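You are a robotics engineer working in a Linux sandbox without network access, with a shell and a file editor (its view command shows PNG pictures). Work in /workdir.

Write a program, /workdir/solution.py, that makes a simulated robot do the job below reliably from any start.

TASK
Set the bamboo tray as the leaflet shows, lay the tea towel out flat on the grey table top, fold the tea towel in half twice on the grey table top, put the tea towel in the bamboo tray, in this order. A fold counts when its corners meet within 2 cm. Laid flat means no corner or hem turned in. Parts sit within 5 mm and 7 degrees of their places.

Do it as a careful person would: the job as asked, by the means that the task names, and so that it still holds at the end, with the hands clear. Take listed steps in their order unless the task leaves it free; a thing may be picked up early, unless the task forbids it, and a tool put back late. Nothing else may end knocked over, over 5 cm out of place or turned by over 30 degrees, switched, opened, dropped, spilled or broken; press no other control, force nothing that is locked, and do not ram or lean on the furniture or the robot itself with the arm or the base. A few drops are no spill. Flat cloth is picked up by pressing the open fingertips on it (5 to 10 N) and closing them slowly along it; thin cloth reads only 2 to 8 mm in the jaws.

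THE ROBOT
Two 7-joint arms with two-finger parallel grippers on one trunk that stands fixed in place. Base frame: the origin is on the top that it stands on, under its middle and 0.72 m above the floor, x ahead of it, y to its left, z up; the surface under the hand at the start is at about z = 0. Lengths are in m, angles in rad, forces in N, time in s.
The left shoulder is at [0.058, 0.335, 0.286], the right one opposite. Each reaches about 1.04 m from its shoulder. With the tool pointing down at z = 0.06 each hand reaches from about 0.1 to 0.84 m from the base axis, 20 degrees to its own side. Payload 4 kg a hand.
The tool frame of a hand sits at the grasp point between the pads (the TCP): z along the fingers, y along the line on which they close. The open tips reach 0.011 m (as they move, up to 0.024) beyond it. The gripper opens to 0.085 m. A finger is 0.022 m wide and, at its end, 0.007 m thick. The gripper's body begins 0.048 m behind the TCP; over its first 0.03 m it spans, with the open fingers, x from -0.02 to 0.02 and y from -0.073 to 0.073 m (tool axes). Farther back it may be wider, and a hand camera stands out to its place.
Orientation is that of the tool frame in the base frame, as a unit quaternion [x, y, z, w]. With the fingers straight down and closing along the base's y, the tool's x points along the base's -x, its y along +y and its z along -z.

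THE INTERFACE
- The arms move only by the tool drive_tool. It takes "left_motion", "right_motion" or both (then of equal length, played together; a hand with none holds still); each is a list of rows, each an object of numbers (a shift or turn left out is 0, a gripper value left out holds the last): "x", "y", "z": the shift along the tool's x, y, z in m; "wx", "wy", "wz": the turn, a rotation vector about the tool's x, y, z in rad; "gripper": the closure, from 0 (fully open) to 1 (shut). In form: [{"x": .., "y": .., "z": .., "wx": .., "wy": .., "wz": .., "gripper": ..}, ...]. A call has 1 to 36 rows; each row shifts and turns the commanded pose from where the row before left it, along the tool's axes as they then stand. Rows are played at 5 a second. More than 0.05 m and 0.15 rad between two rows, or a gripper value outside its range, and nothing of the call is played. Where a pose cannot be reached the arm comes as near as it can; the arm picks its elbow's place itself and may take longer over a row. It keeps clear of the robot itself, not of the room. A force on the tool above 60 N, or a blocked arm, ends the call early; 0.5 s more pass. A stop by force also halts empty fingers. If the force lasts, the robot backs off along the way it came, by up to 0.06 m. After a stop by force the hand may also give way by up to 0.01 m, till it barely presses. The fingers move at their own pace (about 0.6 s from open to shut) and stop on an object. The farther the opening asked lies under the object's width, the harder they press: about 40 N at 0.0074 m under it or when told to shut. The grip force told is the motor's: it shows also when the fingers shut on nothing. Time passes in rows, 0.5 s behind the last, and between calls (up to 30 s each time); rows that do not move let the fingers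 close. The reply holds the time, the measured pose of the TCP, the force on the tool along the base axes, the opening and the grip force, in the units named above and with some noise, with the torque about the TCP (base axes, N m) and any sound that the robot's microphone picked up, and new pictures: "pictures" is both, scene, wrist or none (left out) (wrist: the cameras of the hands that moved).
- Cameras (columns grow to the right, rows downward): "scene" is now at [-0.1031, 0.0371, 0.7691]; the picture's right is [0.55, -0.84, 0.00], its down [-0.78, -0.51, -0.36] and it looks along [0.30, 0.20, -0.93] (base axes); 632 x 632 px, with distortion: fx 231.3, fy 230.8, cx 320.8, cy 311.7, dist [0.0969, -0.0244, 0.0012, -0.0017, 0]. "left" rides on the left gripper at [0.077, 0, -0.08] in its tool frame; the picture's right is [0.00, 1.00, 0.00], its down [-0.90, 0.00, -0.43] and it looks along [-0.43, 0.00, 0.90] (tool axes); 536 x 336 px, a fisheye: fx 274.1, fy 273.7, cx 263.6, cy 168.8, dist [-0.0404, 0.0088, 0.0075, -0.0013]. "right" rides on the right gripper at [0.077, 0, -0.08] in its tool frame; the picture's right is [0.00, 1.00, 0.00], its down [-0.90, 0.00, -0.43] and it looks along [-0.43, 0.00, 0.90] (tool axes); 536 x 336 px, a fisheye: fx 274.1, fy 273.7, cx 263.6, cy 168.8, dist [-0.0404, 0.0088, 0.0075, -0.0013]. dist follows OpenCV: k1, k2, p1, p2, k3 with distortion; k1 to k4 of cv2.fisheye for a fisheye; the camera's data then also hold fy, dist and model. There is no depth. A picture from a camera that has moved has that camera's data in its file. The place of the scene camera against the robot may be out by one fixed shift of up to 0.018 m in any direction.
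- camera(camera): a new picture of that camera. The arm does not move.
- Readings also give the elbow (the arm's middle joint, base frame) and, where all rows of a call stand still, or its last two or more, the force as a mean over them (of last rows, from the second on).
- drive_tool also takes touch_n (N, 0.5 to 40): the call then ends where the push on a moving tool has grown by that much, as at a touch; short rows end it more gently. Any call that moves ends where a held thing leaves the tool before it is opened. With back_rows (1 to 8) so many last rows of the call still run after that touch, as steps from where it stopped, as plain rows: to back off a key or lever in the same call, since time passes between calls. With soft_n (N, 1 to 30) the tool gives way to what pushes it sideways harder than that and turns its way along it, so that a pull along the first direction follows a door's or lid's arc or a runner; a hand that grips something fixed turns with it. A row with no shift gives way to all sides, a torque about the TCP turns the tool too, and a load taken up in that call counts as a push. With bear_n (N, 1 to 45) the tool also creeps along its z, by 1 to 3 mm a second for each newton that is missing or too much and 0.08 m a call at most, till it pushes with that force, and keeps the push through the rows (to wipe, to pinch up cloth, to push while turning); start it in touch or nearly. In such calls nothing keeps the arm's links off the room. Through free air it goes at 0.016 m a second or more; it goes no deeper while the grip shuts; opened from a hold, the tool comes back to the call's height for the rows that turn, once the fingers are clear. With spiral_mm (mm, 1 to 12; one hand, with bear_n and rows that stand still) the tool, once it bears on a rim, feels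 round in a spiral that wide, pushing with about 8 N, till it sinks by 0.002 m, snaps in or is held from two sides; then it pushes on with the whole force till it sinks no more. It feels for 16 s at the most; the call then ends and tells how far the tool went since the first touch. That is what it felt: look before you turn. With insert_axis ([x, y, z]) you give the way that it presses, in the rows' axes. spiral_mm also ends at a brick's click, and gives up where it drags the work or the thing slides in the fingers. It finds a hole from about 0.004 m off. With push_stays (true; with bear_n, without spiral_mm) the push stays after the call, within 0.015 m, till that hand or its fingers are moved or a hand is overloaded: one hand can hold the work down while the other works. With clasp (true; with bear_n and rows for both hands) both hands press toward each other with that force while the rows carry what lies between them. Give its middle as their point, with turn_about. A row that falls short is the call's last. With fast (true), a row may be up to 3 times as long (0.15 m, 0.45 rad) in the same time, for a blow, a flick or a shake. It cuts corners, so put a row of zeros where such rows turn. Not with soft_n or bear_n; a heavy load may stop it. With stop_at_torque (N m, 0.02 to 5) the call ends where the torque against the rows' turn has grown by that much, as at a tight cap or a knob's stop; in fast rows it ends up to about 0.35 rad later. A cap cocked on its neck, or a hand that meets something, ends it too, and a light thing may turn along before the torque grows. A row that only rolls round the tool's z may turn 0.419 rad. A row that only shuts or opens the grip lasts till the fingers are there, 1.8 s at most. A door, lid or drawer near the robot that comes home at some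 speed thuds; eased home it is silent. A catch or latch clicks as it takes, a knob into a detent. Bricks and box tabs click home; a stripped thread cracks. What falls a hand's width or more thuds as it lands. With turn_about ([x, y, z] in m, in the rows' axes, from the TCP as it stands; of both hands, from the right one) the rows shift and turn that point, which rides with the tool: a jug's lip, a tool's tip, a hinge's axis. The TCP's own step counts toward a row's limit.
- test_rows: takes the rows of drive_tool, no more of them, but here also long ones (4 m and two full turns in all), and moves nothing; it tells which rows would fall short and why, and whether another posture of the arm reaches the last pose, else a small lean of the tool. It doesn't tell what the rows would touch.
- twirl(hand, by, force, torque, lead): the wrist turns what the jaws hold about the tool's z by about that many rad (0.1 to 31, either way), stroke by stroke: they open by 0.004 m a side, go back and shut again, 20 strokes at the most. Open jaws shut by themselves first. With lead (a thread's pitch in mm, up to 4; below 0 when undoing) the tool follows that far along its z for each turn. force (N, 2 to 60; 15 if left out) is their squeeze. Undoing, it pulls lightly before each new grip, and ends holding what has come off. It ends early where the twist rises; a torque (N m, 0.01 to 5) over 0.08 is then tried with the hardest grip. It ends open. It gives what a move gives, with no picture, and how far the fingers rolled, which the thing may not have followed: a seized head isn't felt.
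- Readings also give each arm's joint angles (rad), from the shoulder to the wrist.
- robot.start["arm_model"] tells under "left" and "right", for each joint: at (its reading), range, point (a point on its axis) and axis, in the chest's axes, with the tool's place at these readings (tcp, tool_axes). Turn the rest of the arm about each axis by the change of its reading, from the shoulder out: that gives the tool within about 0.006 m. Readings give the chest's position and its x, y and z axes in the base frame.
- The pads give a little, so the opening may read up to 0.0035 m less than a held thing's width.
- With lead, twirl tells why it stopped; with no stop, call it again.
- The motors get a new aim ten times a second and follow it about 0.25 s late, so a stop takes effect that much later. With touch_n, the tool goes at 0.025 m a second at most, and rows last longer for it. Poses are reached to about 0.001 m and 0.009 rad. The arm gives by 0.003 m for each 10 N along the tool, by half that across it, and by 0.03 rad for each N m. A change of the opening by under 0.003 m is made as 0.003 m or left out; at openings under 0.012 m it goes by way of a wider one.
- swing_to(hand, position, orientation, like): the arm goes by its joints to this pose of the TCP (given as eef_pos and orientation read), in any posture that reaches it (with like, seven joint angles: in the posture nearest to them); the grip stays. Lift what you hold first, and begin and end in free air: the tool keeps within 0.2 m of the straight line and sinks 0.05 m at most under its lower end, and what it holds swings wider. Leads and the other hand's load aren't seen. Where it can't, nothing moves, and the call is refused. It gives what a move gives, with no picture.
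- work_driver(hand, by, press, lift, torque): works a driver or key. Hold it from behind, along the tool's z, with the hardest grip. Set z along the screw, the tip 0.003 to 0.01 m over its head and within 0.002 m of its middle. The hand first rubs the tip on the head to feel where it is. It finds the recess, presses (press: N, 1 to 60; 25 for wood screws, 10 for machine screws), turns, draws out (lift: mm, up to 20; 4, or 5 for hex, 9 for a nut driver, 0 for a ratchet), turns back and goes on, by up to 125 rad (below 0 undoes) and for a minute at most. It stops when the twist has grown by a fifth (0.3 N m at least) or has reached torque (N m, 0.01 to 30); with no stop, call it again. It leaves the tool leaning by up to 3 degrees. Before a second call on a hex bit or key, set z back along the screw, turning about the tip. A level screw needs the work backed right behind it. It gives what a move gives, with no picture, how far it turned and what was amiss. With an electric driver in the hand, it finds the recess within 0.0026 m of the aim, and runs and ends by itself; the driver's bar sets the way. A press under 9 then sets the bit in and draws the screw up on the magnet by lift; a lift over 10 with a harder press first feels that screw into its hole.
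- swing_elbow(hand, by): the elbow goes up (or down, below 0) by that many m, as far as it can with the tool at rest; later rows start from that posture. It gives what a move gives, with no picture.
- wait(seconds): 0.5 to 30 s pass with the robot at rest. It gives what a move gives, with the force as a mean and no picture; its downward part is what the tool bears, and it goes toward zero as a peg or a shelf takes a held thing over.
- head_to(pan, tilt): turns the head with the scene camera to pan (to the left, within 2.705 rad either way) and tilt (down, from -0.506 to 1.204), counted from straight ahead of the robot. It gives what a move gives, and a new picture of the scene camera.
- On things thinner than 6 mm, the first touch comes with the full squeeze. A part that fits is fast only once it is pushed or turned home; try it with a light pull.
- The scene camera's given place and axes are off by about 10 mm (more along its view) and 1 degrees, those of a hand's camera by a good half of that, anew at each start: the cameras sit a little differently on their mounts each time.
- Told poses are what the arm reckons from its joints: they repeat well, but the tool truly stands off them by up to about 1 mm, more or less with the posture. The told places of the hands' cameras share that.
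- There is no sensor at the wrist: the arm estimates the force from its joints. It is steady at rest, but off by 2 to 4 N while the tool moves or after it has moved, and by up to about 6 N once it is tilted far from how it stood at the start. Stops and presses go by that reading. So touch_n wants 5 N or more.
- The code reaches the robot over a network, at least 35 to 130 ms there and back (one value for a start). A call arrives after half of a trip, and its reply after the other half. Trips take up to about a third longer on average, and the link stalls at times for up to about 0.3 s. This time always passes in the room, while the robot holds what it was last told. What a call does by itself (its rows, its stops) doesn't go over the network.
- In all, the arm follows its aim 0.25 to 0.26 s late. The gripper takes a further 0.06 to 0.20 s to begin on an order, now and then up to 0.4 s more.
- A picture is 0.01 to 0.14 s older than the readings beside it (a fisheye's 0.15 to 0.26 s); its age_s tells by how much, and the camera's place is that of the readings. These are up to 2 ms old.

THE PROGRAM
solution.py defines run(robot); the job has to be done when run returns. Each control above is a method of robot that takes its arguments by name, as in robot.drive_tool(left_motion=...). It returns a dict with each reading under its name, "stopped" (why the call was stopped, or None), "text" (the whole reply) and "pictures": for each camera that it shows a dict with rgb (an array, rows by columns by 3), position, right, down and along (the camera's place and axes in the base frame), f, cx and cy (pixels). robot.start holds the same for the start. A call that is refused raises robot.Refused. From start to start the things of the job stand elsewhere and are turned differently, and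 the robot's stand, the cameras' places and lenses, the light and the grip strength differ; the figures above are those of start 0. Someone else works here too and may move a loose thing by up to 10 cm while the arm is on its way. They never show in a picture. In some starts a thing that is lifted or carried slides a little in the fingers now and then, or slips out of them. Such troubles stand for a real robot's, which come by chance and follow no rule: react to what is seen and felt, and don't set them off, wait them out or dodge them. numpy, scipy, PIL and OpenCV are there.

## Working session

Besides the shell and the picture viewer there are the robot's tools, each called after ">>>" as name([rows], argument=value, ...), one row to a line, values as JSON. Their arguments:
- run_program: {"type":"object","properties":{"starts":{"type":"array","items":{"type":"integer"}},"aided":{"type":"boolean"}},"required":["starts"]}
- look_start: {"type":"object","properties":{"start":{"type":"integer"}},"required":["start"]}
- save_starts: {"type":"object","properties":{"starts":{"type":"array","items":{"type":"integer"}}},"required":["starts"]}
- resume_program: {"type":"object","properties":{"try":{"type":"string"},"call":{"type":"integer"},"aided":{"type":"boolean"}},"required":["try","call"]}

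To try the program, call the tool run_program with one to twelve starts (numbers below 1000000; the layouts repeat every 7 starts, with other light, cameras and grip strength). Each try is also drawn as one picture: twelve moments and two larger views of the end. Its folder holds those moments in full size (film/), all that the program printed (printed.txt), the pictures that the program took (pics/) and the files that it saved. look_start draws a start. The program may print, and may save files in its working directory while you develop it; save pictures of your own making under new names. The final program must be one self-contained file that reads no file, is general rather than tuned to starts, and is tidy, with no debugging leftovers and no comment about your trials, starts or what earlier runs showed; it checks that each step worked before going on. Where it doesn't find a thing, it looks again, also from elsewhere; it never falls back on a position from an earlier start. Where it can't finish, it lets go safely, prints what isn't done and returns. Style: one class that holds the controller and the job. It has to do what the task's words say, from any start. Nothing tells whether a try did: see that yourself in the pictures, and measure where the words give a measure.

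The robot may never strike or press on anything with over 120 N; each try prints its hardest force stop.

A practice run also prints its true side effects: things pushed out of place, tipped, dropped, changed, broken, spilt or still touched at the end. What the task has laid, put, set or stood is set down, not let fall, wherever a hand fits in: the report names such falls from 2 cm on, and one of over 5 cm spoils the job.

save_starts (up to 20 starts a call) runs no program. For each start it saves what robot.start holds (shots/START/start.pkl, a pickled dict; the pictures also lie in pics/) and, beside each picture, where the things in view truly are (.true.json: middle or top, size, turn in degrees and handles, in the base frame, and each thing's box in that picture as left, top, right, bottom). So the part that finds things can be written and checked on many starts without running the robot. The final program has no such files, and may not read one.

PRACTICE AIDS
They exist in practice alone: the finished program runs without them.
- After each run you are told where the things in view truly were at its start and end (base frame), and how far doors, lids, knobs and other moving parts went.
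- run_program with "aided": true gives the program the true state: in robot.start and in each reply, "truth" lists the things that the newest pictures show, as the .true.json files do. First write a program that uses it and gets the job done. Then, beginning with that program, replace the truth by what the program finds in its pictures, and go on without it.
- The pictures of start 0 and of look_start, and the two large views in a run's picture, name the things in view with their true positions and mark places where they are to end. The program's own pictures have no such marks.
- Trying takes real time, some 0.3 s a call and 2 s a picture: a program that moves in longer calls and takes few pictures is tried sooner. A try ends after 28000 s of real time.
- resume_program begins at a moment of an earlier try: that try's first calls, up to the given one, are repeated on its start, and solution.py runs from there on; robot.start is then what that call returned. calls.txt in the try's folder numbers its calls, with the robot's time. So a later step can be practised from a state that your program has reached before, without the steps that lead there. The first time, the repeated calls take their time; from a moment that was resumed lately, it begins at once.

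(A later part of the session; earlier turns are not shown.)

```bash
cd /workdir && ls && ls src dev && wc -l src/* && cat mk.sh && cat src/00_head.py src/05_init.py src/10_motion.py
```

```text
__pycache__
dev
mk.sh
mkr.sh
pics
runs
shots
solution.py
src
start0
v
dev:
b1.py
b2.py
b3.py
b4.py
base.py
body.py
c1.py
c2.py
c3.py
c4.py
c5.py
cal0.py
corn.py
crop.py
e1.py
e10.py
e11.py
e12.py
e13.py
e14.py
e15.py
e16.py
e17.py
e18.py
e19.py
e2.py
e20.py
e21.py
e22.py
e23.py
e24.py
e25.py
e26.py
e3.py
e4.py
e5.py
e6.py
e7.py
e8.py
e9.py
exp.py
fake.py
fl.sh
flat.py
full.py
geo.py
harness.py
hold.py
ins.py
job.py
k1.py
lat.py
lay.py
mkres.py
mont.py
n2.sh
notes.sh
off.py
ov.py
pf.py
pt.py
raw.py
resumes.txt
seq.py
show.sh
src_0200
src_0510
src_0545
src_0650
st.py
sub.py
t1.py
t10.py
t11.py
t12.py
t13.py
t2.py
t3.py
t4.py
t5.py
t6.py
t7.py
t8.py
t9.py
ts.py
tv.py
tz.py
x.sh

src:
00_head.py
05_init.py
10_motion.py
20_camera.py
25_table.py
30_tray.py
35_rings.py
40_board.py
50_cloth.py
55_spread.py
60_fold.py
80_job.py
   19 src/00_head.py
   44 src/05_init.py
  178 src/10_motion.py
  114 src/20_camera.py
   51 src/25_table.py
   89 src/30_tray.py
  264 src/35_rings.py
   35 src/40_board.py
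  166 src/50_cloth.py
  265 src/55_spread.py
  145 src/60_fold.py
   48 src/80_job.py
 1418 total
#!/bin/bash
# mk.sh [experiment.py]: builds solution.py from src (with the dev harness if an experiment is given)
cd /workdir
cat src/[0-8]*.py > dev/job.py
if [ -n "$1" ]; then cat dev/job.py dev/harness.py "$1" > solution.py; else cat dev/job.py src/9*.py > solution.py; fi
python3 -m py_compile solution.py && date
"""Sets a tea tasting tray as its leaflet shows, then spreads, folds and stows the tea towel.

A pose is [x, y, z, yaw, lean_x, lean_y] in the base frame: the fingers point down, the hand's
camera stands out toward yaw, and the fingertips are tipped along the lean vector (rad).
"""
from itertools import combinations

import cv2
import numpy as np
from scipy import ndimage
from scipy.optimize import least_squares
from scipy.sparse.csgraph import connected_components
from scipy.spatial.transform import Rotation

UP = np.array([0.0, 0.0, 1.0])
HANDS = ("left", "right")


class TeaTrayJob:
    WRIST = 0.31

    # The tray in its own axes: half sides, heights, and the wells from the largest to the smallest.
    TRAY = np.array([0.13, 0.16])
    RIM, BLOCK, FLOOR = 0.024, 0.018, 0.006
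    WELLS = np.array([[-0.0931, 0.1155], [-0.0143, 0.1155], [0.0534, 0.1155], [0.1063, 0.1155]])
    WELL_RADII = (0.0288, 0.0208, 0.0167, 0.0116)
    RECESS = np.array([0.0, -0.041])
    BOARD = np.array([0.115, 0.075])

    # The parts in the leaflet's order. A part is known by the circles (rings) that it shows at the
    # height rim; it is gripped with the fingertips depth below its top, and ends with its foot at seat.
    PARTS = {
        "cup": dict(height=0.062, rim=0.062, rings=(0.0283, 0.024), grip=0.055, depth=0.03, well=0, seat=0.006),
        "infuser": dict(height=0.052, rim=0.052, rings=(0.029, 0.0272), grip=0.058, depth=0.013, well=0, seat=0.026,
                        into="cup"),
        "lid": dict(height=0.029, rim=0.011, rings=(0.0293,), grip=0.0156, depth=0.014, well=0, seat=0.071,
                    into="infuser"),
        "bowl": dict(height=0.042, rim=0.042, rings=(0.029, 0.026), grip=0.0565, depth=0.018, well=1, seat=0.006,
                     tint=(-1.0, 2.0, -1.0)),
        "jar": dict(height=0.052, rim=0.051, rings=(0.015,), grip=0.031, depth=0.026, well=2, seat=0.006),
        "timer": dict(height=0.072, rim=0.072, rings=(0.0108,), grip=0.022, depth=0.028, well=3, seat=0.006,
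                      tint=(-0.5, 0.0, 0.5)),
    }

    # The towel's stripes cross in a lattice of this pitch and count; maps of it have this pixel.
    PITCH, LATTICE, PIXEL = 0.04, (9, 7), 0.002
    # The opening for a pinch, the least span of a grip on a long hem, and how far an end is drawn over the table's edge.
    PINCH, OVERHANG = 0.038, 0.02
    ASIDE, RISE, LOW, EAR, OVER = 0.02, 0.012, 0.034, 0.03, False

    def __init__(self, robot):
        self.robot = robot
        self.state = robot.start
        self.arms = robot.start["arm_model"]
        self.mounts = {camera: np.zeros(6) for camera in HANDS + ("scene",)}
        self.edge = None
        self.tray = None
        self.board = None
        self.loose = {}
        self.placed = []
        self.held = []
        self.random = np.random.default_rng(0)

    # ------------------------------------------------------------------ geometry

    @staticmethod
    def wrap(angle):
        return (angle + np.pi) % (2 * np.pi) - np.pi

    @staticmethod
    def heading(angle):
        return np.stack([np.cos(angle), np.sin(angle)], -1)

    @staticmethod
    def bearing(vector):
        return np.arctan2(vector[..., 1], vector[..., 0])

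    @staticmethod
    def turned(points, angle):
        c, s = np.cos(angle), np.sin(angle)
        return np.asarray(points, float) @ np.array([[c, s], [-s, c]])

    @staticmethod
    def lifted(points, z):
        points = np.asarray(points, float)
        return np.concatenate([points, np.broadcast_to(z, points.shape[:-1])[..., None]], -1)

    @staticmethod
    def pose(xy, z, yaw, lean=(0.0, 0.0)):
        return np.array([xy[0], xy[1], z, yaw, lean[0], lean[1]], float)

    @staticmethod
    def raised(pose, by):
        return pose + [0, 0, by, 0, 0, 0]

    @staticmethod
    def tool_axes(pose):
        c, s = np.cos(pose[3]), np.sin(pose[3])
        upright = np.array([[c, s, 0], [s, -c, 0], [0, 0, -1]])
        return Rotation.from_rotvec([pose[5], -pose[4], 0]).as_matrix() @ upright

    @staticmethod
    def tip_reach(width):
        """How far the fingertips stand out beyond the TCP at this opening."""
        return 0.024 - 0.013 * (width / 0.085) ** 2.6

    # ------------------------------------------------------------------ arms

    def here(self, hand):
        axes = Rotation.from_quat(self.state[hand + "_orientation"]).as_matrix()
        lean = axes[:2, 2] / np.sinc(np.arccos(np.clip(-axes[2, 2], -1, 1)) / np.pi)
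        upright = Rotation.from_rotvec([-lean[1], lean[0], 0]).as_matrix() @ axes
        return np.r_[self.state[hand + "_eef_pos"], self.bearing(upright[:, 0]), lean]

    def width(self, hand):
        return self.state[hand + "_width"]

    def foot(self, hand):
        """Where the arm stands on the table."""
        return np.add(self.arms[hand]["point"][0], self.state["chest position"])[:2]

    def outward(self, hand, pose):
        """The bearing of the wrist from the arm's foot."""
        return self.bearing(pose[:2] - self.WRIST * self.tool_axes(pose)[:2, 2] - self.foot(hand))

    def forward_kinematics(self, hand, joints):
        arm = self.arms[hand]
        turn, shift = np.eye(3), np.array(self.state["chest position"], float)
        points, axes = [], []
        for point, axis, rest, angle in zip(arm["point"], arm["axis"], arm["at"], joints):
            points.append(turn @ point + shift)
            axes.append(turn @ axis)
            turn = turn @ cv2.Rodrigues(np.multiply(axis, angle - rest))[0]
            shift = points[-1] - turn @ point
        return turn @ arm["tcp"] + shift, turn @ np.transpose(arm["tool_axes"]), np.array(points), np.array(axes)

    def posture(self, hand, pose):
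        """Joint angles that reach the pose with the elbow up, or None."""
        sense, out = self.arms[hand]["axis"][0][2], self.outward(hand, pose)
        joints = np.array([sense * out, 0.6, 0, 1.5, 0, 1.0, sense * self.wrap(pose[3] - out)])
        low, high = np.transpose(self.arms[hand]["range"])
        wanted = self.tool_axes(pose)
        for _ in range(30):
            tcp, tool, points, axes = self.forward_kinematics(hand, joints)
            error = np.r_[pose[:3] - tcp, 0.3 * Rotation.from_matrix(wanted @ tool.T).as_rotvec()]
            if np.linalg.norm(error) < 1e-3:
                return joints
            jacobian = np.vstack([np.cross(axes, tcp - points).T, 0.3 * axes.T])
            jacobian[:, 2] = 0
            joints += jacobian.T @ np.linalg.solve(jacobian @ jacobian.T + 1e-3 * np.eye(6), error)
            joints = np.clip(joints, low + 0.03, high - 0.03)
        return None

    def reachable(self, hand, pose, level=False):
        """The pose, leaned as little as the arm needs to reach it; if level, both fingertips stay equally high."""
        away = self.heading(self.bearing(pose[:2] - self.foot(hand)))
        if np.linalg.norm(pose[:2] - self.foot(hand)) < 0.35:
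            away = -away
        if level:
            away = self.heading(pose[3]) * np.sign(away @ self.heading(pose[3]))
        for lean in np.arange(0, 0.3 if level else 1.1, 0.04):
            leaned = pose + np.r_[0, 0, 0, 0, lean * away]
            if self.posture(hand, leaned) is not None:
                return leaned
        return pose

    def unwound(self, hand, poses):
        """The present pose and the given ones, with yaws that keep the last joint off its stops."""
        path = [self.here(hand)]
        out = self.outward(hand, path[0])
        joint = self.arms[hand]["axis"][0][2] * self.state[hand + "_joint angles"][6]
        twist = joint + self.wrap(path[0][3] - out - joint)
        for pose in poses:
            new_out = self.outward(hand, pose)
            new_twist = self.wrap(pose[3] - new_out)
            path.append(np.r_[pose[:3], path[-1][3] + new_twist - twist + self.wrap(new_out - out), pose[4:]])
            out, twist = new_out, new_twist

    def drive(self, rows, **options):
        """Plays rows for one hand or both; False if the robot stopped early."""
        for first in range(0, len(next(iter(rows.values()))), 36):
            motion = {hand + "_motion": part[first:first + 36] for hand, part in rows.items()}
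            self.state = self.robot.drive_tool(**motion, **options)
            if self.state["stopped"]:
                return False
        return True

    def follow(self, ways, step=0.04, opening=None, gradually=False, **options):
        """Takes each hand in ways through its poses, in step with the other, by at most step a row."""
        paths = {hand: self.unwound(hand, poses) for hand, poses in ways.items()}
        legs = np.diff(list(paths.values()), axis=1)
        needed = np.maximum(np.linalg.norm(legs[..., :3], axis=-1) / step,
                            np.linalg.norm(legs[..., 3:], axis=-1) / min(0.13, 4 * step))
        counts = np.maximum(1, np.ceil(needed.max(0))).astype(int)
        rows = {}
        for hand, path in paths.items():
            poses = [path[0]]
            for start, end, count in zip(path, path[1:], counts):
                poses.extend(np.linspace(start, end, count + 1)[1:])
            rows[hand] = []
            for start, end in zip(poses, poses[1:]):
                axes = self.tool_axes(start)
                turn = Rotation.from_matrix(axes.T @ self.tool_axes(end)).as_rotvec()
                values = np.r_[axes.T @ (end - start)[:3], turn].tolist()
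                rows[hand].append(dict(zip(("x", "y", "z", "wx", "wy", "wz"), values)))
            if opening is not None:
                widths = np.linspace(self.width(hand), opening, len(poses) if gradually else 2)[1:]
                for row, width in zip(rows[hand], widths):
                    row["gripper"] = self.closure(width)
        return self.drive(rows, **options)

    def move(self, hand, *poses, **options):
        return self.follow({hand: poses}, **options)

    def miss(self, hand, pose):
        return np.linalg.norm(self.here(hand)[:3] - pose[:3])

    def swing(self, hand, pose):
        """Goes to a pose in free air by the joints, which also brings the elbow up."""
        joints = self.posture(hand, pose)
        if joints is None:
            return False
        try:
            self.state = self.robot.swing_to(
                hand=hand, position=pose[:3].tolist(), like=joints.tolist(),
                orientation=Rotation.from_matrix(self.tool_axes(pose)).as_quat().tolist())
        except self.robot.Refused:
            return False
        return self.miss(hand, pose) < 0.01

    @staticmethod
    def closure(opening):
        return float(np.clip(1 - opening / 0.085, 0, 1))

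    def set_opening(self, hands, opening, rows=1):
        """Opens or shuts the fingers, the more slowly the more rows it is spread over."""
        motion = {hand: [{"gripper": self.closure(width)}
                         for width in np.linspace(self.width(hand), opening, rows + 1)[1:]] for hand in hands}
        self.drive(motion)
```

```bash
cd /workdir && cat src/20_camera.py src/25_table.py src/80_job.py dev/c5.py dev/c4.py dev/harness.py
```

```text
    # ------------------------------------------------------------------ cameras

    def look(self, camera):
        """A picture taken once the arms have settled."""
        self.state = self.robot.wait(seconds=0.5)
        view = dict(self.robot.camera(camera=camera)["pictures"][camera], camera=camera)
        if camera in HANDS:
            view.update(pose=self.here(camera), width=self.width(camera))
        return view

    def viewpoint(self, hand, target, distance, yaw):
        """A pose within reach from which the hand's camera has the target in the middle of its free view."""
        away = self.heading(self.bearing(target[:2] - self.foot(hand)))
        if np.linalg.norm(target[:2] - self.foot(hand)) < 0.35:
            away = -away
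        for tip in np.arange(0, 1.1, 0.06):
            pose = self.pose(target, 0, yaw, tip * away)
            pose[:3] = target - self.tool_axes(pose) @ [0.05 - 0.25 * distance, 0, distance]
            if self.posture(hand, pose) is not None:
                break
        return pose

    def look_at(self, hand, target, distance, yaw):
        self.move(hand, self.viewpoint(hand, target, distance, yaw))
        return self.look(hand)

    def camera_frame(self, view, mount=None):
        mount = self.mounts[view["camera"]] if mount is None else mount
        axes = np.column_stack([view["right"], view["down"], view["along"]])
        return view["position"] + axes @ mount[:3], axes @ cv2.Rodrigues(mount[3:])[0]

    def project(self, view, points):
        position, axes = self.camera_frame(view)
        x, y, z = np.moveaxis((points - position) @ axes, -1, 0)
        k = view["dist"]
        if view["model"] == "fisheye":
            radius = np.hypot(x, y) + 1e-9
            angle = np.arctan2(radius, z)
            scale = angle * np.polyval([k[3], k[2], k[1], k[0], 1], angle ** 2) / radius
            a, b, outside = x * scale, y * scale, angle > 1.08
        else:
            x, y = x / np.maximum(z, 0.01), y / np.maximum(z, 0.01)
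            square = x * x + y * y
            scale = np.polyval([k[4], k[1], k[0], 1], square)
            a = x * scale + 2 * k[2] * x * y + k[3] * (square + 2 * x * x)
            b = y * scale + 2 * k[3] * x * y + k[2] * (square + 2 * y * y)
            outside = square > 3.5
        pixels = np.stack([view["f"] * a + view["cx"], view["fy"] * b + view["cy"]], -1)
        return np.where(outside[..., None], -99.0, pixels)

    def unhidden(self, view):
        """The picture as floats, blank (NaN) where the camera's own fingers stand in it."""
        picture = view["rgb"].astype(np.float32)
        if view["camera"] in HANDS:
            gap, tip = view["width"] / 2, self.tip_reach(view["width"])
            links = [(0.0125, gap - 0.001, gap + 0.009, tip + 0.001), (0.0125, gap - 0.001, gap + 0.016, tip - 0.038),
                     (0.021, 0.7 * gap - 0.008, 0.6 * gap + 0.042, -0.042), (0.021, 0, 0.07, -0.056)]
            hidden = np.zeros(picture.shape[:2], np.uint8)
            for side in (-1, 1):
                for pair in zip(links, links[1:]):
                    box = np.array([[x, side * y, z] for half, *ys, z in pair for x in (-half, half) for y in ys])
                    pixels = self.project(view, view["pose"][:3] + box @ self.tool_axes(view["pose"]).T)
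                    cv2.fillConvexPoly(hidden, cv2.convexHull(pixels[pixels[:, 0] > -99].astype(np.int32)), 1)
            picture[hidden > 0] = np.nan
        return picture

    def sample(self, view, points):
        """The colours that the picture shows at a two-dimensional array of points; NaN where it shows none."""
        pixels = self.project(view, points).astype(np.float32)
        return cv2.remap(self.unhidden(view), pixels, None, cv2.INTER_LINEAR, borderValue=(np.nan,) * 3)

    @staticmethod
    def grid(centre, half, pitch):
        """Points round the centre, with x growing along the columns and y along the rows."""
        steps = np.arange(-round(half / pitch), round(half / pitch) + 1) * pitch
        return np.stack(np.meshgrid(steps, steps), -1) + centre[:2]

    @staticmethod
    def brightness(colours):
        return colours.mean(-1) / (np.nansum(colours) / (np.isfinite(colours).sum() + 1) + 1)

    @staticmethod
    def warmth(colours):
        return (colours[..., 0] - colours[..., 2]) / (colours.sum(-1) + 20)

    def edge_points(self, view, shade, points, normals, reach):
        """Where the shade rises most steeply along each normal, and whether that is a clear edge."""
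        steps = np.linspace(-reach, reach, 41)
        normals = self.lifted(normals, 0)
        profiles = shade(self.sample(view, points[:, None] + steps[:, None] * normals[:, None]))
        slopes = ndimage.gaussian_filter1d(profiles, max(1, 0.016 / reach), axis=1, order=1, mode="nearest")
        seen = np.isfinite(slopes).all(1)
        slopes = np.nan_to_num(slopes)
        best = slopes[:, 1:-1].argmax(1) + 1
        before, peak, after = (slopes[np.arange(len(points)), best + k] for k in (-1, 0, 1))
        shifts = steps[best] + np.clip((before - after) / (2 * (before - 2 * peak + after) - 1e-9), -1, 1) * reach / 20
        return points + shifts[:, None] * normals, seen & (peak > 0.001) & (peak > before) & (peak > after)

    @staticmethod
    def outlines(mask):
        return cv2.findContours(mask.astype(np.uint8), cv2.RETR_EXTERNAL, cv2.CHAIN_APPROX_NONE)[0]

    def best_rectangle(self, mask, points, size):
        """Middle and turn (x, y, yaw) of the patch in the mask that is a rectangle of these half sides, or None."""
        best, least = None, 0.022
        for outline in self.outlines(ndimage.binary_opening(mask, iterations=2)):
            corners = points[outline[:, 0, 1], outline[:, 0, 0]].astype(np.float32)
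            middle, sides, turn = cv2.minAreaRect(corners)
            for halves, quarter in ((sides, 0), (sides[::-1], 90)):
                error = np.abs(np.divide(halves, 2) - size).max()
                if error < least and cv2.contourArea(corners) > 0.55 * sides[0] * sides[1]:
                    best, least = np.r_[middle, np.radians(turn + quarter)], error
        return best

    # ------------------------------------------------------------------ the table

    def spot(self, along, inward):
        """The point so far along the table's free edge, counted from the robot, and so far in from that edge."""
        return self.turned(np.stack([along, np.add(inward, self.edge[1])], -1), self.edge[0])

    def on_table(self, points):
        """The inverse of spot."""
        return self.turned(np.asarray(points)[..., :2], -self.edge[0]) - [0, self.edge[1]]

    def over(self, along, inward, z, yaw=0.0, lean=0.0, toward=0.0):
        """A pose given on the table, with its angles in degrees from the free edge's direction."""
        yaw, toward = self.edge[0] + np.radians([yaw, toward])
        return self.pose(self.spot(along, inward), z, yaw, np.radians(lean) * self.heading(toward))

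    def spot_edge(self, view):
        """Finds the table's free edge roughly: the longest straight step to the dark floor, on the robot's right."""
        points = self.grid(np.array([0.45, 0.0]), 0.6, 0.005)
        shade = self.brightness(self.sample(view, self.lifted(points, 0)))
        slopes = np.nan_to_num(np.stack([ndimage.gaussian_filter(shade, 1, order=o) for o in ((0, 1), (1, 0))], -1))
        lines = []
        for angle in np.radians(np.arange(0, 90, 0.5)):
            inward = self.heading(angle + np.pi / 2)
            votes, bounds = np.histogram(points @ inward, 50, (-0.7, -0.2), weights=np.tanh(10 * slopes @ inward))
            lines.append((votes.max(), angle, bounds[votes.argmax()] + 0.005))
        self.edge = np.array(max(lines)[1:])
        return max(lines)[0] > 100

    def fit_edge(self, views):
        """Measures the free edge closely; False if it doesn't show as a straight line."""
        along = np.arange(0.1, 0.7, 0.01)
        normals = np.tile(self.heading(self.edge[0] + np.pi / 2), (len(along), 1))
        for reach in (0.06, 0.008):
            points = self.lifted(self.spot(along, 0 * along), 0)
            edges = [self.edge_points(view, self.brightness, points, normals, reach) for view in views]
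            found = np.vstack([places[clear, :2] for places, clear in edges])
            if len(found) < 20:
                return False
            fit = least_squares(lambda edge: found @ self.heading(edge[0] + np.pi / 2) - edge[1], self.edge,
                                loss="cauchy", f_scale=reach / 8)
            self.edge = fit.x
        return np.median(np.abs(fit.fun)) < 0.002

    def table_colour(self, view):
        """The colour that the grey table top has in this picture."""
        along, inward = np.meshgrid(np.arange(-0.1, 0.95, 0.01), np.arange(0.01, 0.46, 0.01))
        colours = self.sample(view, self.lifted(self.spot(along, inward), 0)).reshape(-1, 3)
        colours = colours[np.isfinite(colours).all(1)]
        warmth = self.warmth(colours)
        return np.median(colours[warmth <= np.percentile(warmth, 25) + 0.01], axis=0)

    # ------------------------------------------------------------------ the job

    def survey(self):
        """Finds the table's edge and the tray, and calibrates both hand cameras on the tray."""
        view = self.look("scene")
        if not (self.spot_tray(view) and self.spot_edge(view)):
            raise RuntimeError("the tray or the table's edge was not found")
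        self.move("left", self.raised(self.here("left"), 0.05), self.reachable("left", self.over(0.82, 0.36, 0.34)))
        self.calibrate("right", [(-0.1, 0.02, 0.18, -1.6), (0.04, 0.12, 0.13, -0.8), (-0.09, 0.12, 0.13, 0),
                                 (0.02, 0.1, 0.13, 0.9), (-0.14, 0.18, 0.2, 1.7)])
        self.move("right", self.over(0.02, -0.08, 0.3, -45))
        self.calibrate("left", [(0.0, 0.0, 0.18, 1.7), (0.08, 0.11, 0.11, 1.0), (-0.02, 0.11, 0.11, 0),
                                (0.12, 0.04, 0.16, -1.2), (-0.06, 0.11, 0.11, -2.2), (-0.14, 0.08, 0.18, -3.0)])
        self.note('CAL',self.tray,self.mounts['left'],self.mounts['right'])

    def set_tray(self):
        self.search_parts("cup", self.spot(0.3, 0.14))
        for name in self.PARTS:
            self.set_part(name)

    def clear_table(self):
        """Measures the table's edge and slides the empty board out of the way; gives where it lay."""
        self.move("left", self.raised(self.here("left"), 0.05), self.reachable("left", self.over(0.75, 0.33, 0.3)))
        views = [self.look_at("right", self.lifted(self.spot(along, 0.08), 0), 0.22, self.edge[0] + 1.5) for along in (0.2, 0.4)]
        if not self.fit_edge(views):
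            raise RuntimeError("the table's edge could not be measured")
        home = self.board = self.find_board(self.spot(0.28, 0.14))
        self.note('edge',self.edge,home)
        self.move_board(np.r_[self.spot(-0.01, 0.125), self.edge[0]])
        return home

    def put_away_towel(self):
        for _ in range(4):
            self.draw_out(self.search_towel(), [])
            if self.fold_and_stow():
                return
        raise RuntimeError("the tea towel could not be folded neatly and stowed")

    def do_job(self):
        self.survey()
        self.set_tray()
        home = self.clear_table()
        self.robot.towel = True; self.mark('TRAYDONE')
        self.put_away_towel()
        self.board = self.find_board(self.board)
        self.move_board(home)
        self.park("right")
def dogs(j,t):
    c=np.array(j.robot.truth['tea towel']['own_corners']); I=j.towel_corners(t,j.margins(t)).reshape(4,2); ax=j.towel_axes(t); out={}
    for i,s in zip(I,np.array([[-1,-1],[-1,1],[1,-1],[1,1]])):
        k=np.linalg.norm(c[:,:2]-i,axis=1).argmin(); d=s@ax/2**.5
        out[int(k)]=dict(c=i,d=d,tip=(i-c[k,:2])@d,side=(i-c[k,:2])@j.turned(d,np.pi/2),z=c[k,2],g=any(np.linalg.norm(h-i)<0.09 for h in j.held))
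    return out
def dtxt(D): return ' '.join(f"{k}{'*' if D[k]['g'] else ':'}{D[k]['tip']*1e3:.0f}/{D[k]['side']*1e3:.0f}/z{D[k]['z']*1e3:.0f}" for k in sorted(D))
rng=np.random.default_rng(int(time.time()*1e6)%2**31)
def flatten(j,r,end,lays):
    while j.state['time_s']<end:
        t=j.see_towel()
        for again in (0,1):
            if t is None or not j.lies_open(t): log('NOTE X shut',r.n,r.truth['tea towel']['lies_open']); break
            D=dogs(j,t); ready=j.lies_ready(t); m=j.margins(t); whole=m.sum(1).min()>0.031
            log('NOTE X',('open','iron')[again],r.n,dtxt(D),'seen %.0f'%(j.turned_in(t)*1e3),'R'*int(ready)+'W'*int(whole))
            bad=[d for d in D.values() if d['tip']>0.012]
            if not (ready and whole): break
            if not bad: return t
            if again or any(d['z']<0.008 or d['tip']>0.04 for d in bad): break
            for d in bad: j.iron(d['c'],d['d'])
            t=j.see_towel()
        j.ASIDE=rng.choice([0.02,0.035]); j.LOW=rng.choice([0.034,0.048]); log('NOTE X a%.0fl%.0f'%(j.ASIDE*1e3,j.LOW*1e3))
        lays=j.open_up(t,lays)
def run(robot):
    r=Spy(robot); j=r.job=TeaTrayJob(r); j.survey()
    try: j.set_tray()
    except RuntimeError as e: log('NOTE X tray',e); return
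    j.clear_table(); r.towel=True; j.draw_out(j.search_towel(),[]); j.held=[j.here('left')[:2]]; end=j.state['time_s']+700; lays=0
    while True:
        t=flatten(j,r,end,lays)
        if t is None: return
        j.OVER=rng.random()<0.35; rep(j,'FLAT'); j.fold_lengthwise(t); s=j.see_towel(); rep(j,'FOLD1'+'over'*int(j.OVER))
        j.draw_out(s,[]); j.held=[j.here('left')[:2]]
def dogs(j,t):
    c=np.array(j.robot.truth['tea towel']['own_corners']); I=j.towel_corners(t,j.margins(t)).reshape(4,2); ax=j.towel_axes(t); out={}
    for i,s in zip(I,np.array([[-1,-1],[-1,1],[1,-1],[1,1]])):
        k=np.linalg.norm(c[:,:2]-i,axis=1).argmin(); d=s@ax/2**.5
        out[int(k)]=dict(c=i,d=d,tip=(i-c[k,:2])@d,side=(i-c[k,:2])@j.turned(d,np.pi/2),z=c[k,2],g=any(np.linalg.norm(h-i)<0.09 for h in j.held))
    return out
def dtxt(D): return ' '.join(f"{k}{'*' if D[k]['g'] else ':'}{D[k]['tip']*1e3:.0f}/{D[k]['side']*1e3:.0f}/z{D[k]['z']*1e3:.0f}" for k in sorted(D))
def flatten(j,r,limit):
    t0=j.state['time_s']; lays=0; rng=np.random.default_rng(int(time.time()*1e6)%2**31); mode=rng.choice(['long35','short60','long60','short60']); aside=rng.choice([0.06,0.075]); log('NOTE X',mode,aside)
    while True:
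        t=j.see_towel(); late=j.state['time_s']>t0+limit
        if t is not None and j.lies_open(t):
            D=dogs(j,t); ready=j.lies_ready(t); log('NOTE X open',r.n,dtxt(D),'seen %.0f'%(j.turned_in(t)*1e3),ready)
            if ready and (late or max(max(d['tip'],d['z']) for d in D.values())<0.011): return t
        else: log('NOTE X shut',r.n,r.truth['tea towel']['lies_open'])
        if late: return None
        j.ASIDE,j.LIKE=aside,(0.015,0)
        if lays==1: j.ASIDE,j.LIKE=dict(long35=(0.035,(0.1,0)),long60=(0.06,(0.1,0)),short60=(0.06,(0,-0.15)))[mode]
        lays=j.open_up(t,lays)
def run(robot):
    r=Spy(robot); j=r.job=TeaTrayJob(r); j.survey()
    try: j.set_tray()
    except RuntimeError as e: log('NOTE X tray',e); return
    j.clear_table(); r.towel=True; j.draw_out(j.search_towel(),[]); j.held=[j.here('left')[:2]]
    t=flatten(j,r,280)
    if t is None: return
    m=j.margins(t); rep(j,'FLAT'); j.fold_lengthwise(t,m); s=j.see_towel(); rep(j,'FOLD1')
    j.fold_crosswise(s,m); p=j.see_towel(); rep(j,'FOLD2'); j.RISE=0.012
    j.iron(j.outer_corner(p,(0,1)),[-1,1]@j.towel_axes(p)/2**.5,0.006); p=j.see_towel(); rep(j,'IRON2')
    j.OVERHANG=0.03; j.stow(p); j.see_recess(); rep(j,'STOWED')

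import pickle, time
U=np.array([1,1])/2**.5; V=np.array([-1,1])/2**.5
def uv(p): p=np.asarray(p,float); return np.stack([p[...,:2]@U,p[...,:2]@V],-1)
def uvz(p): p=np.asarray(p,float); return np.concatenate([uv(p),p[...,2:3]],-1)
def xy(u,v): return u*U+v*V
def Y(a): return np.radians(a+45)
def P(u,v,z,yaw,lean=0,toward=0): return TeaTrayJob.pose(xy(u,v),z,Y(yaw),np.radians(lean)*TeaTrayJob.heading(Y(toward)))
def r3(a,n=3): return np.round(np.asarray(a,float),n).tolist()
LOG=open('log.txt','w')
def log(*a): print(*a,file=LOG,flush=True)
class Spy:
    """logs calls and saves pictures with their truth"""
    def __init__(s,robot):
        s._r=robot; s.Refused=robot.Refused; s.n=0; s.truth={t['name']:t for t in robot.start.get('truth',[])}; s.last=robot.start
        s.start=dict(robot.start); s.start.setdefault('arm_model',ARM); s.job=None; s.t0=time.time()
        pickle.dump(s.start,open('start.pkl','wb'))
    def __getattr__(s,name):
        f=getattr(s._r,name)
        def g(**k):
            s.n+=1
            try: r=f(**k)
            except s.Refused as e: log(s.n,name,'REFUSED',e); raise
            if r.get('pictures'):
                s.truth={t['name']:t for t in r.get('truth',[])}
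                for c,pic in r['pictures'].items():
                    pickle.dump(dict(pic=pic,cam=c,truth=r.get('truth'),state={k:v for k,v in s.last.items() if k not in('pictures','truth','arm_model','text')},mount={k:v.copy() for k,v in s.job.mounts.items()},edge=s.job.edge,tray=s.job.tray),open(f'p{s.n:04d}_{c}.pkl','wb'))
                t=s.truth.get('tea towel')
                log(s.n,name,k.get('camera'),*(['towel',r3(uvz(t['own_corners'])),t['lies_open'],t['top_z']] if t and s.towel else []))
            if 'left_eef_pos' in r and name!='test_rows':
                s.last=r
                hs=[h for h in HANDS if h+'_motion' in k or k.get('hand')==h]
                if name!='camera':
                  log(s.n,name,'t%.0f/%.0f'%(r['time_s'],time.time()-s.t0),{a:b for a,b in k.items() if 'motion' not in a and a not in('position','orientation','like','hand')} or '',
                    *[f"{h[0]}{r3(uvz(r[h+'_eef_pos']),4)} w{r[h+'_width']} F{r[h+'_wrist_force']} q{r3(r[h+'_joint angles'],1)}" for h in hs],(r['stopped'] or '')[:150],
                    *[l[:140] for l in r['text'].split('\n') if ('sound' in l or 'short' in l or 'heard' in l or 'spiral' in l)])
            return r
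        return g
    towel=False
ARM={'left': {'at': [-0.3831, 0.41539, 0.44942, 1.47061, -0.18186, 1.29748, -2.29197], 'range': [[-3.05433, 3.05433], [-2.19911, 2.19911], [-3.05433, 3.05433], [0.03491, 2.53073], [-3.05433, 3.05433], [-2.04204, 2.04204], [-3.05433, 3.05433]], 'point': [[0.06, 0.33, -0.1283], [0.058, 0.335, 0.0], [0.1343, 0.3726, 0.1925], [0.2176, 0.4, 0.3839], [0.3547, 0.5462, 0.3265], [0.4223, 0.6226, 0.2979], [0.4222, 0.6226, 0.1304]], 'axis': [[0.0, 0.0, -1.0], [-0.3738, 0.9275, 0.0], [0.3743, 0.1508, 0.915], [-0.7054, 0.6868, 0.1753], [0.6364, 0.7226, -0.2701], [-0.7502, 0.6612, 0.0013], [-0.0011, 0.0007, -1.0]], 'slides': [False, False, False, False, False, False, False], 'tcp': [0.4221, 0.6227, -0.0116], 'tool_axes': [[-1.0, 0.0012, 0.0011], [0.0012, 1.0, 0.0007], [-0.0011, 0.0007, -1.0]]}, 'right': {'at': [0.89989, 0.48293, 0.01361, 1.36886, -0.00628, 1.2877, 2.25531], 'range': [[-3.05433, 3.05433], [-2.19911, 2.19911], [-3.05433, 3.05433], [0.03491, 2.53073], [-3.05433, 3.05433], [-2.04204, 2.04204], [-3.05433, 3.05433]], 'point': [[0.06, -0.33, -0.1283], [0.0642, -0.3333, 0.0], [0.1299, -0.2608, 0.1864], [0.1857, -0.1803, 0.3726], [0.3075, -0.0211, 0.3148], [0.3717, 0.0578, 0.2855], [0.3718, 0.0582, 0.118]], 'axis': [[0.0, 0.0, 1.0], [-0.7832, 0.6217, 0.0], [-0.2887, -0.3637, -0.8857], [-0.7757, 0.6311, -0.0063], [-0.6078, -0.7442, 0.2772], [-0.7746, 0.6325, -0.0003], [-0.0017, -0.0016, 1.0]], 'slides': [False, False, False, False, False, False, False], 'tcp': [0.3721, 0.0584, -0.024], 'tool_axes': [[-1.0, 0.0002, -0.0017], [0.0002, 1.0, 0.0016], [0.0017, 0.0016, -1.0]]}}
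def tw(r,cam='scene'):
    r.towel=True; r.camera(camera=cam); t=r.truth.get('tea towel')
    return None if t is None else np.array(t['own_corners'])
def look(j,h):
    j.robot.towel=True; j.state=j.robot.wait(seconds=0.5); j.robot.camera(camera=h)
def pinch(j,ps,op=0.04,force=7):
    j.follow({h:[np.r_[p[:2],0.07,p[3:]],np.r_[p[:2],0.034,p[3:]]] for h,p in ps.items()},opening=op)
    for h,p in ps.items():
        j.move(h,np.r_[p[:2],0.01,p[3:]],step=0.004,touch_n=5)
        j.drive({h:[dict(gripper=float(g)) for g in np.linspace(j.closure(op),1,6)[1:]]+[{}]},bear_n=force)
def cp(j,h,c,i,k,m,along=0.02,inw=0.015,flip=False):
    """pinch pose at corner i, hem toward k, other hem toward m"""
    a=c[k,:2]-c[i,:2]; a/=np.linalg.norm(a); b=np.array([-a[1],a[0]]); b*=np.sign(b@(c[m,:2]-c[i,:2]))
    yaw=j.bearing(a if a@U>0 else -a)
    return j.reachable(h,j.pose(c[i,:2]+along*a+inw*b,0.025,yaw))
def hp(j,h,corner,a,body,along=0.02,inw=0.013,pref=0):
    """pinch pose: corner, hem direction a, a point on the body side"""
    a=a[:2]/np.linalg.norm(a[:2]); b=np.array([-a[1],a[0]]); b*=np.sign(b@(body[:2]-corner[:2]))
    yaw=j.bearing(a)+(np.pi if h=='left' else 0)*0+pref
    return j.reachable(h,j.pose(corner[:2]+along*a+inw*b,0.025,yaw))
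def lay(j,drop,vend,uc=0.305,travel=None):
    L,R=HANDS; r=j.robot; a,b=j.here(L),j.here(R); d=a[:2]-b[:2]; span=np.linalg.norm(d); rot=j.wrap(Y(0)-j.bearing(d))
    yl,yr=a[3]+rot,b[3]+rot; v0=vend-(travel or drop+0.06)
    def at(v,z,span): return {L:j.reachable(L,j.pose(xy(uc+span/2,v),z,yl)),R:j.reachable(R,j.pose(xy(uc-span/2,v),z,yr))}
    def go(ps,**k): return j.follow({h:[p[h] for p in ps] for h in HANDS},**k)
    go([{L:j.raised(a,0.08),R:j.raised(b,0.08)},at(v0,drop+0.04,span-0.01)])
    go([at(v0,drop+0.04,span+0.1)],step=0.002,touch_n=5)
    span=np.linalg.norm(j.here(L)[:2]-j.here(R)[:2])-0.006; log('span',span); tw(r)
    go([at(v0+0.03,drop+0.01,span),at(v0+0.3*(vend-v0),0.85*drop,span),at(v0+0.7*(vend-v0),0.4*drop,span),at(vend,0.034,span)],step=0.03)
    tw(r); j.set_opening([L,R],0.04)
    j.follow({L:[j.raised(j.here(L),0.06),P(0.55,-0.08,0.25,0)],R:[j.raised(j.here(R),0.06),P(0.3,-0.13,0.3,0)]},opening=0.085)
    look(j,R); return tw(r)
def pinch2(j,ps,op=0.024,force=8):
    j.follow({h:[np.r_[p[:2],0.07,p[3:]],np.r_[p[:2],0.036,p[3:]]] for h,p in ps.items()},opening=op)
    j.follow({h:[np.r_[p[:2],0.029,p[3:]]] for h,p in ps.items()},step=0.004,touch_n=5)
    j.drive({h:[{},{},{}]+[dict(gripper=float(g)) for g in np.linspace(j.closure(op),1,5)[1:]]+[{}] for h in ps},bear_n=force)
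    if min(j.width(h) for h in ps)<0.0006: raise SystemExit('missed')
def tc(j,h):
    look(j,h); return np.array(j.robot.truth['tea towel']['own_corners'])
def fold(j,ends,H,lean,zend=0.034):
    S={h:j.here(h) for h in ends}; ways={}
    for h,e in ends.items():
        s=S[h]; d=e-s[:2]; n=d/np.linalg.norm(d)
        ways[h]=[j.reachable(h,j.pose(s[:2]+d*t,zend+H*z,s[3],-n*np.radians(lean)*k)) for t,z,k in [(0.1,0.25,0),(0.3,0.8,0),(0.5,1,0.3),(0.75,0.75,0.7),(0.93,0.3,1),(1,0,1)]]
    j.follow(ways,step=0.02); tw(j.robot)
    j.set_opening(list(ends),0.025,2)
    j.follow({h:[j.here(h)+np.r_[-0.045*j.tool_axes(j.here(h))[:,2],0,0,0]] for h in ends},step=0.02)
def lay3(j,drop,end,way,travel):
    """lays along table yaw `way`, the hands' middle ending at end (u,v)"""
    L,R=HANDS; r=j.robot; a,b=j.here(L),j.here(R); d=a[:2]-b[:2]; span=np.linalg.norm(d)
    n=j.heading(Y(way)); t=j.heading(Y(90 if way==0 else 0)); rot=j.wrap(j.bearing(t)-j.bearing(d)); yl,yr=a[3]+rot,b[3]+rot; e=xy(*end)
    def at(k,z,span): c=e-n*travel*(1-k); return {L:j.reachable(L,j.pose(c+t*span/2,z,yl)),R:j.reachable(R,j.pose(c-t*span/2,z,yr))}
    def go(ps,**k): return j.follow({h:[p[h] for p in ps] for h in HANDS},**k)
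    go([{L:j.raised(a,0.08),R:j.raised(b,0.08)},at(0.4,drop+0.04,span-0.01),at(0,drop+0.04,span-0.01)])
    go([at(0,drop+0.04,span+0.1)],step=0.002,touch_n=5)
    span=np.linalg.norm(j.here(L)[:2]-j.here(R)[:2])-0.006; log('span',span); tw(r)
    go([at(0.1,drop+0.01,span),at(0.3,0.85*drop,span),at(0.5,0.63*drop,span),at(0.7,0.4*drop,span),at(1,0.034,span)],step=0.03)
    j.set_opening([L,R],0.04)
    j.follow({h:[j.raised(j.here(h),0.08)] for h in HANDS})
    return tw(r)
def restore(j,state):
    j.mounts={k:np.array(v) for k,v in state['mount'].items()}; j.edge=np.array(state['edge']); j.tray=np.array(state['tray']); j.placed=list(j.PARTS); j.robot.towel=True; j.board=np.r_[j.spot(-0.01,0.125),j.edge[0]]
def rep(j,tag):
    t=j.robot.truth.get('tea towel')
    if not t: log('NOTE REP',tag,'unseen'); return
    c=uvz(t['own_corners']); d=lambda a,b:np.linalg.norm(c[a]-c[b])
    s=' '.join(f"{a}{b}:{(c[b]-c[a])[0]*1e3:.0f}/{(c[b]-c[a])[1]*1e3:.0f}|{d(a,b)*1e3:.0f}" for a in range(4) for b in range(a+1,4) if d(a,b)<0.12)
    log('NOTE REP',tag,j.robot.n,s,'z',np.round(c[:,2]*1e3).astype(int).tolist(),t['lies_open'],t['top_z'])
def stage(j,tag,ends):
    out=[]
    for h in HANDS:
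        v=j.look(h); t=j.towel_map(v,j.here(h)[:2],0.16,0.006); d=uv(t['dots']); e=ends[h]
        d=d[(np.abs(np.abs(d[:,1]-e[1])-0.06)<0.025)]; out.append(h[0]+str(np.sort(np.round((d[:,0]-e[0])*1e3).astype(int)).tolist()))
    c=uvz(j.robot.truth['tea towel']['own_corners']); k={h:np.argsort(np.abs(c[:,1]-ends[h][1]))[:2] for h in HANDS}
    log('NOTE',tag,j.robot.n,*out,*[h[0]+str(np.round((c[np.sort(k[h])]-np.r_[ends[h],0])*1e3).astype(int).tolist()) for h in HANDS])
```

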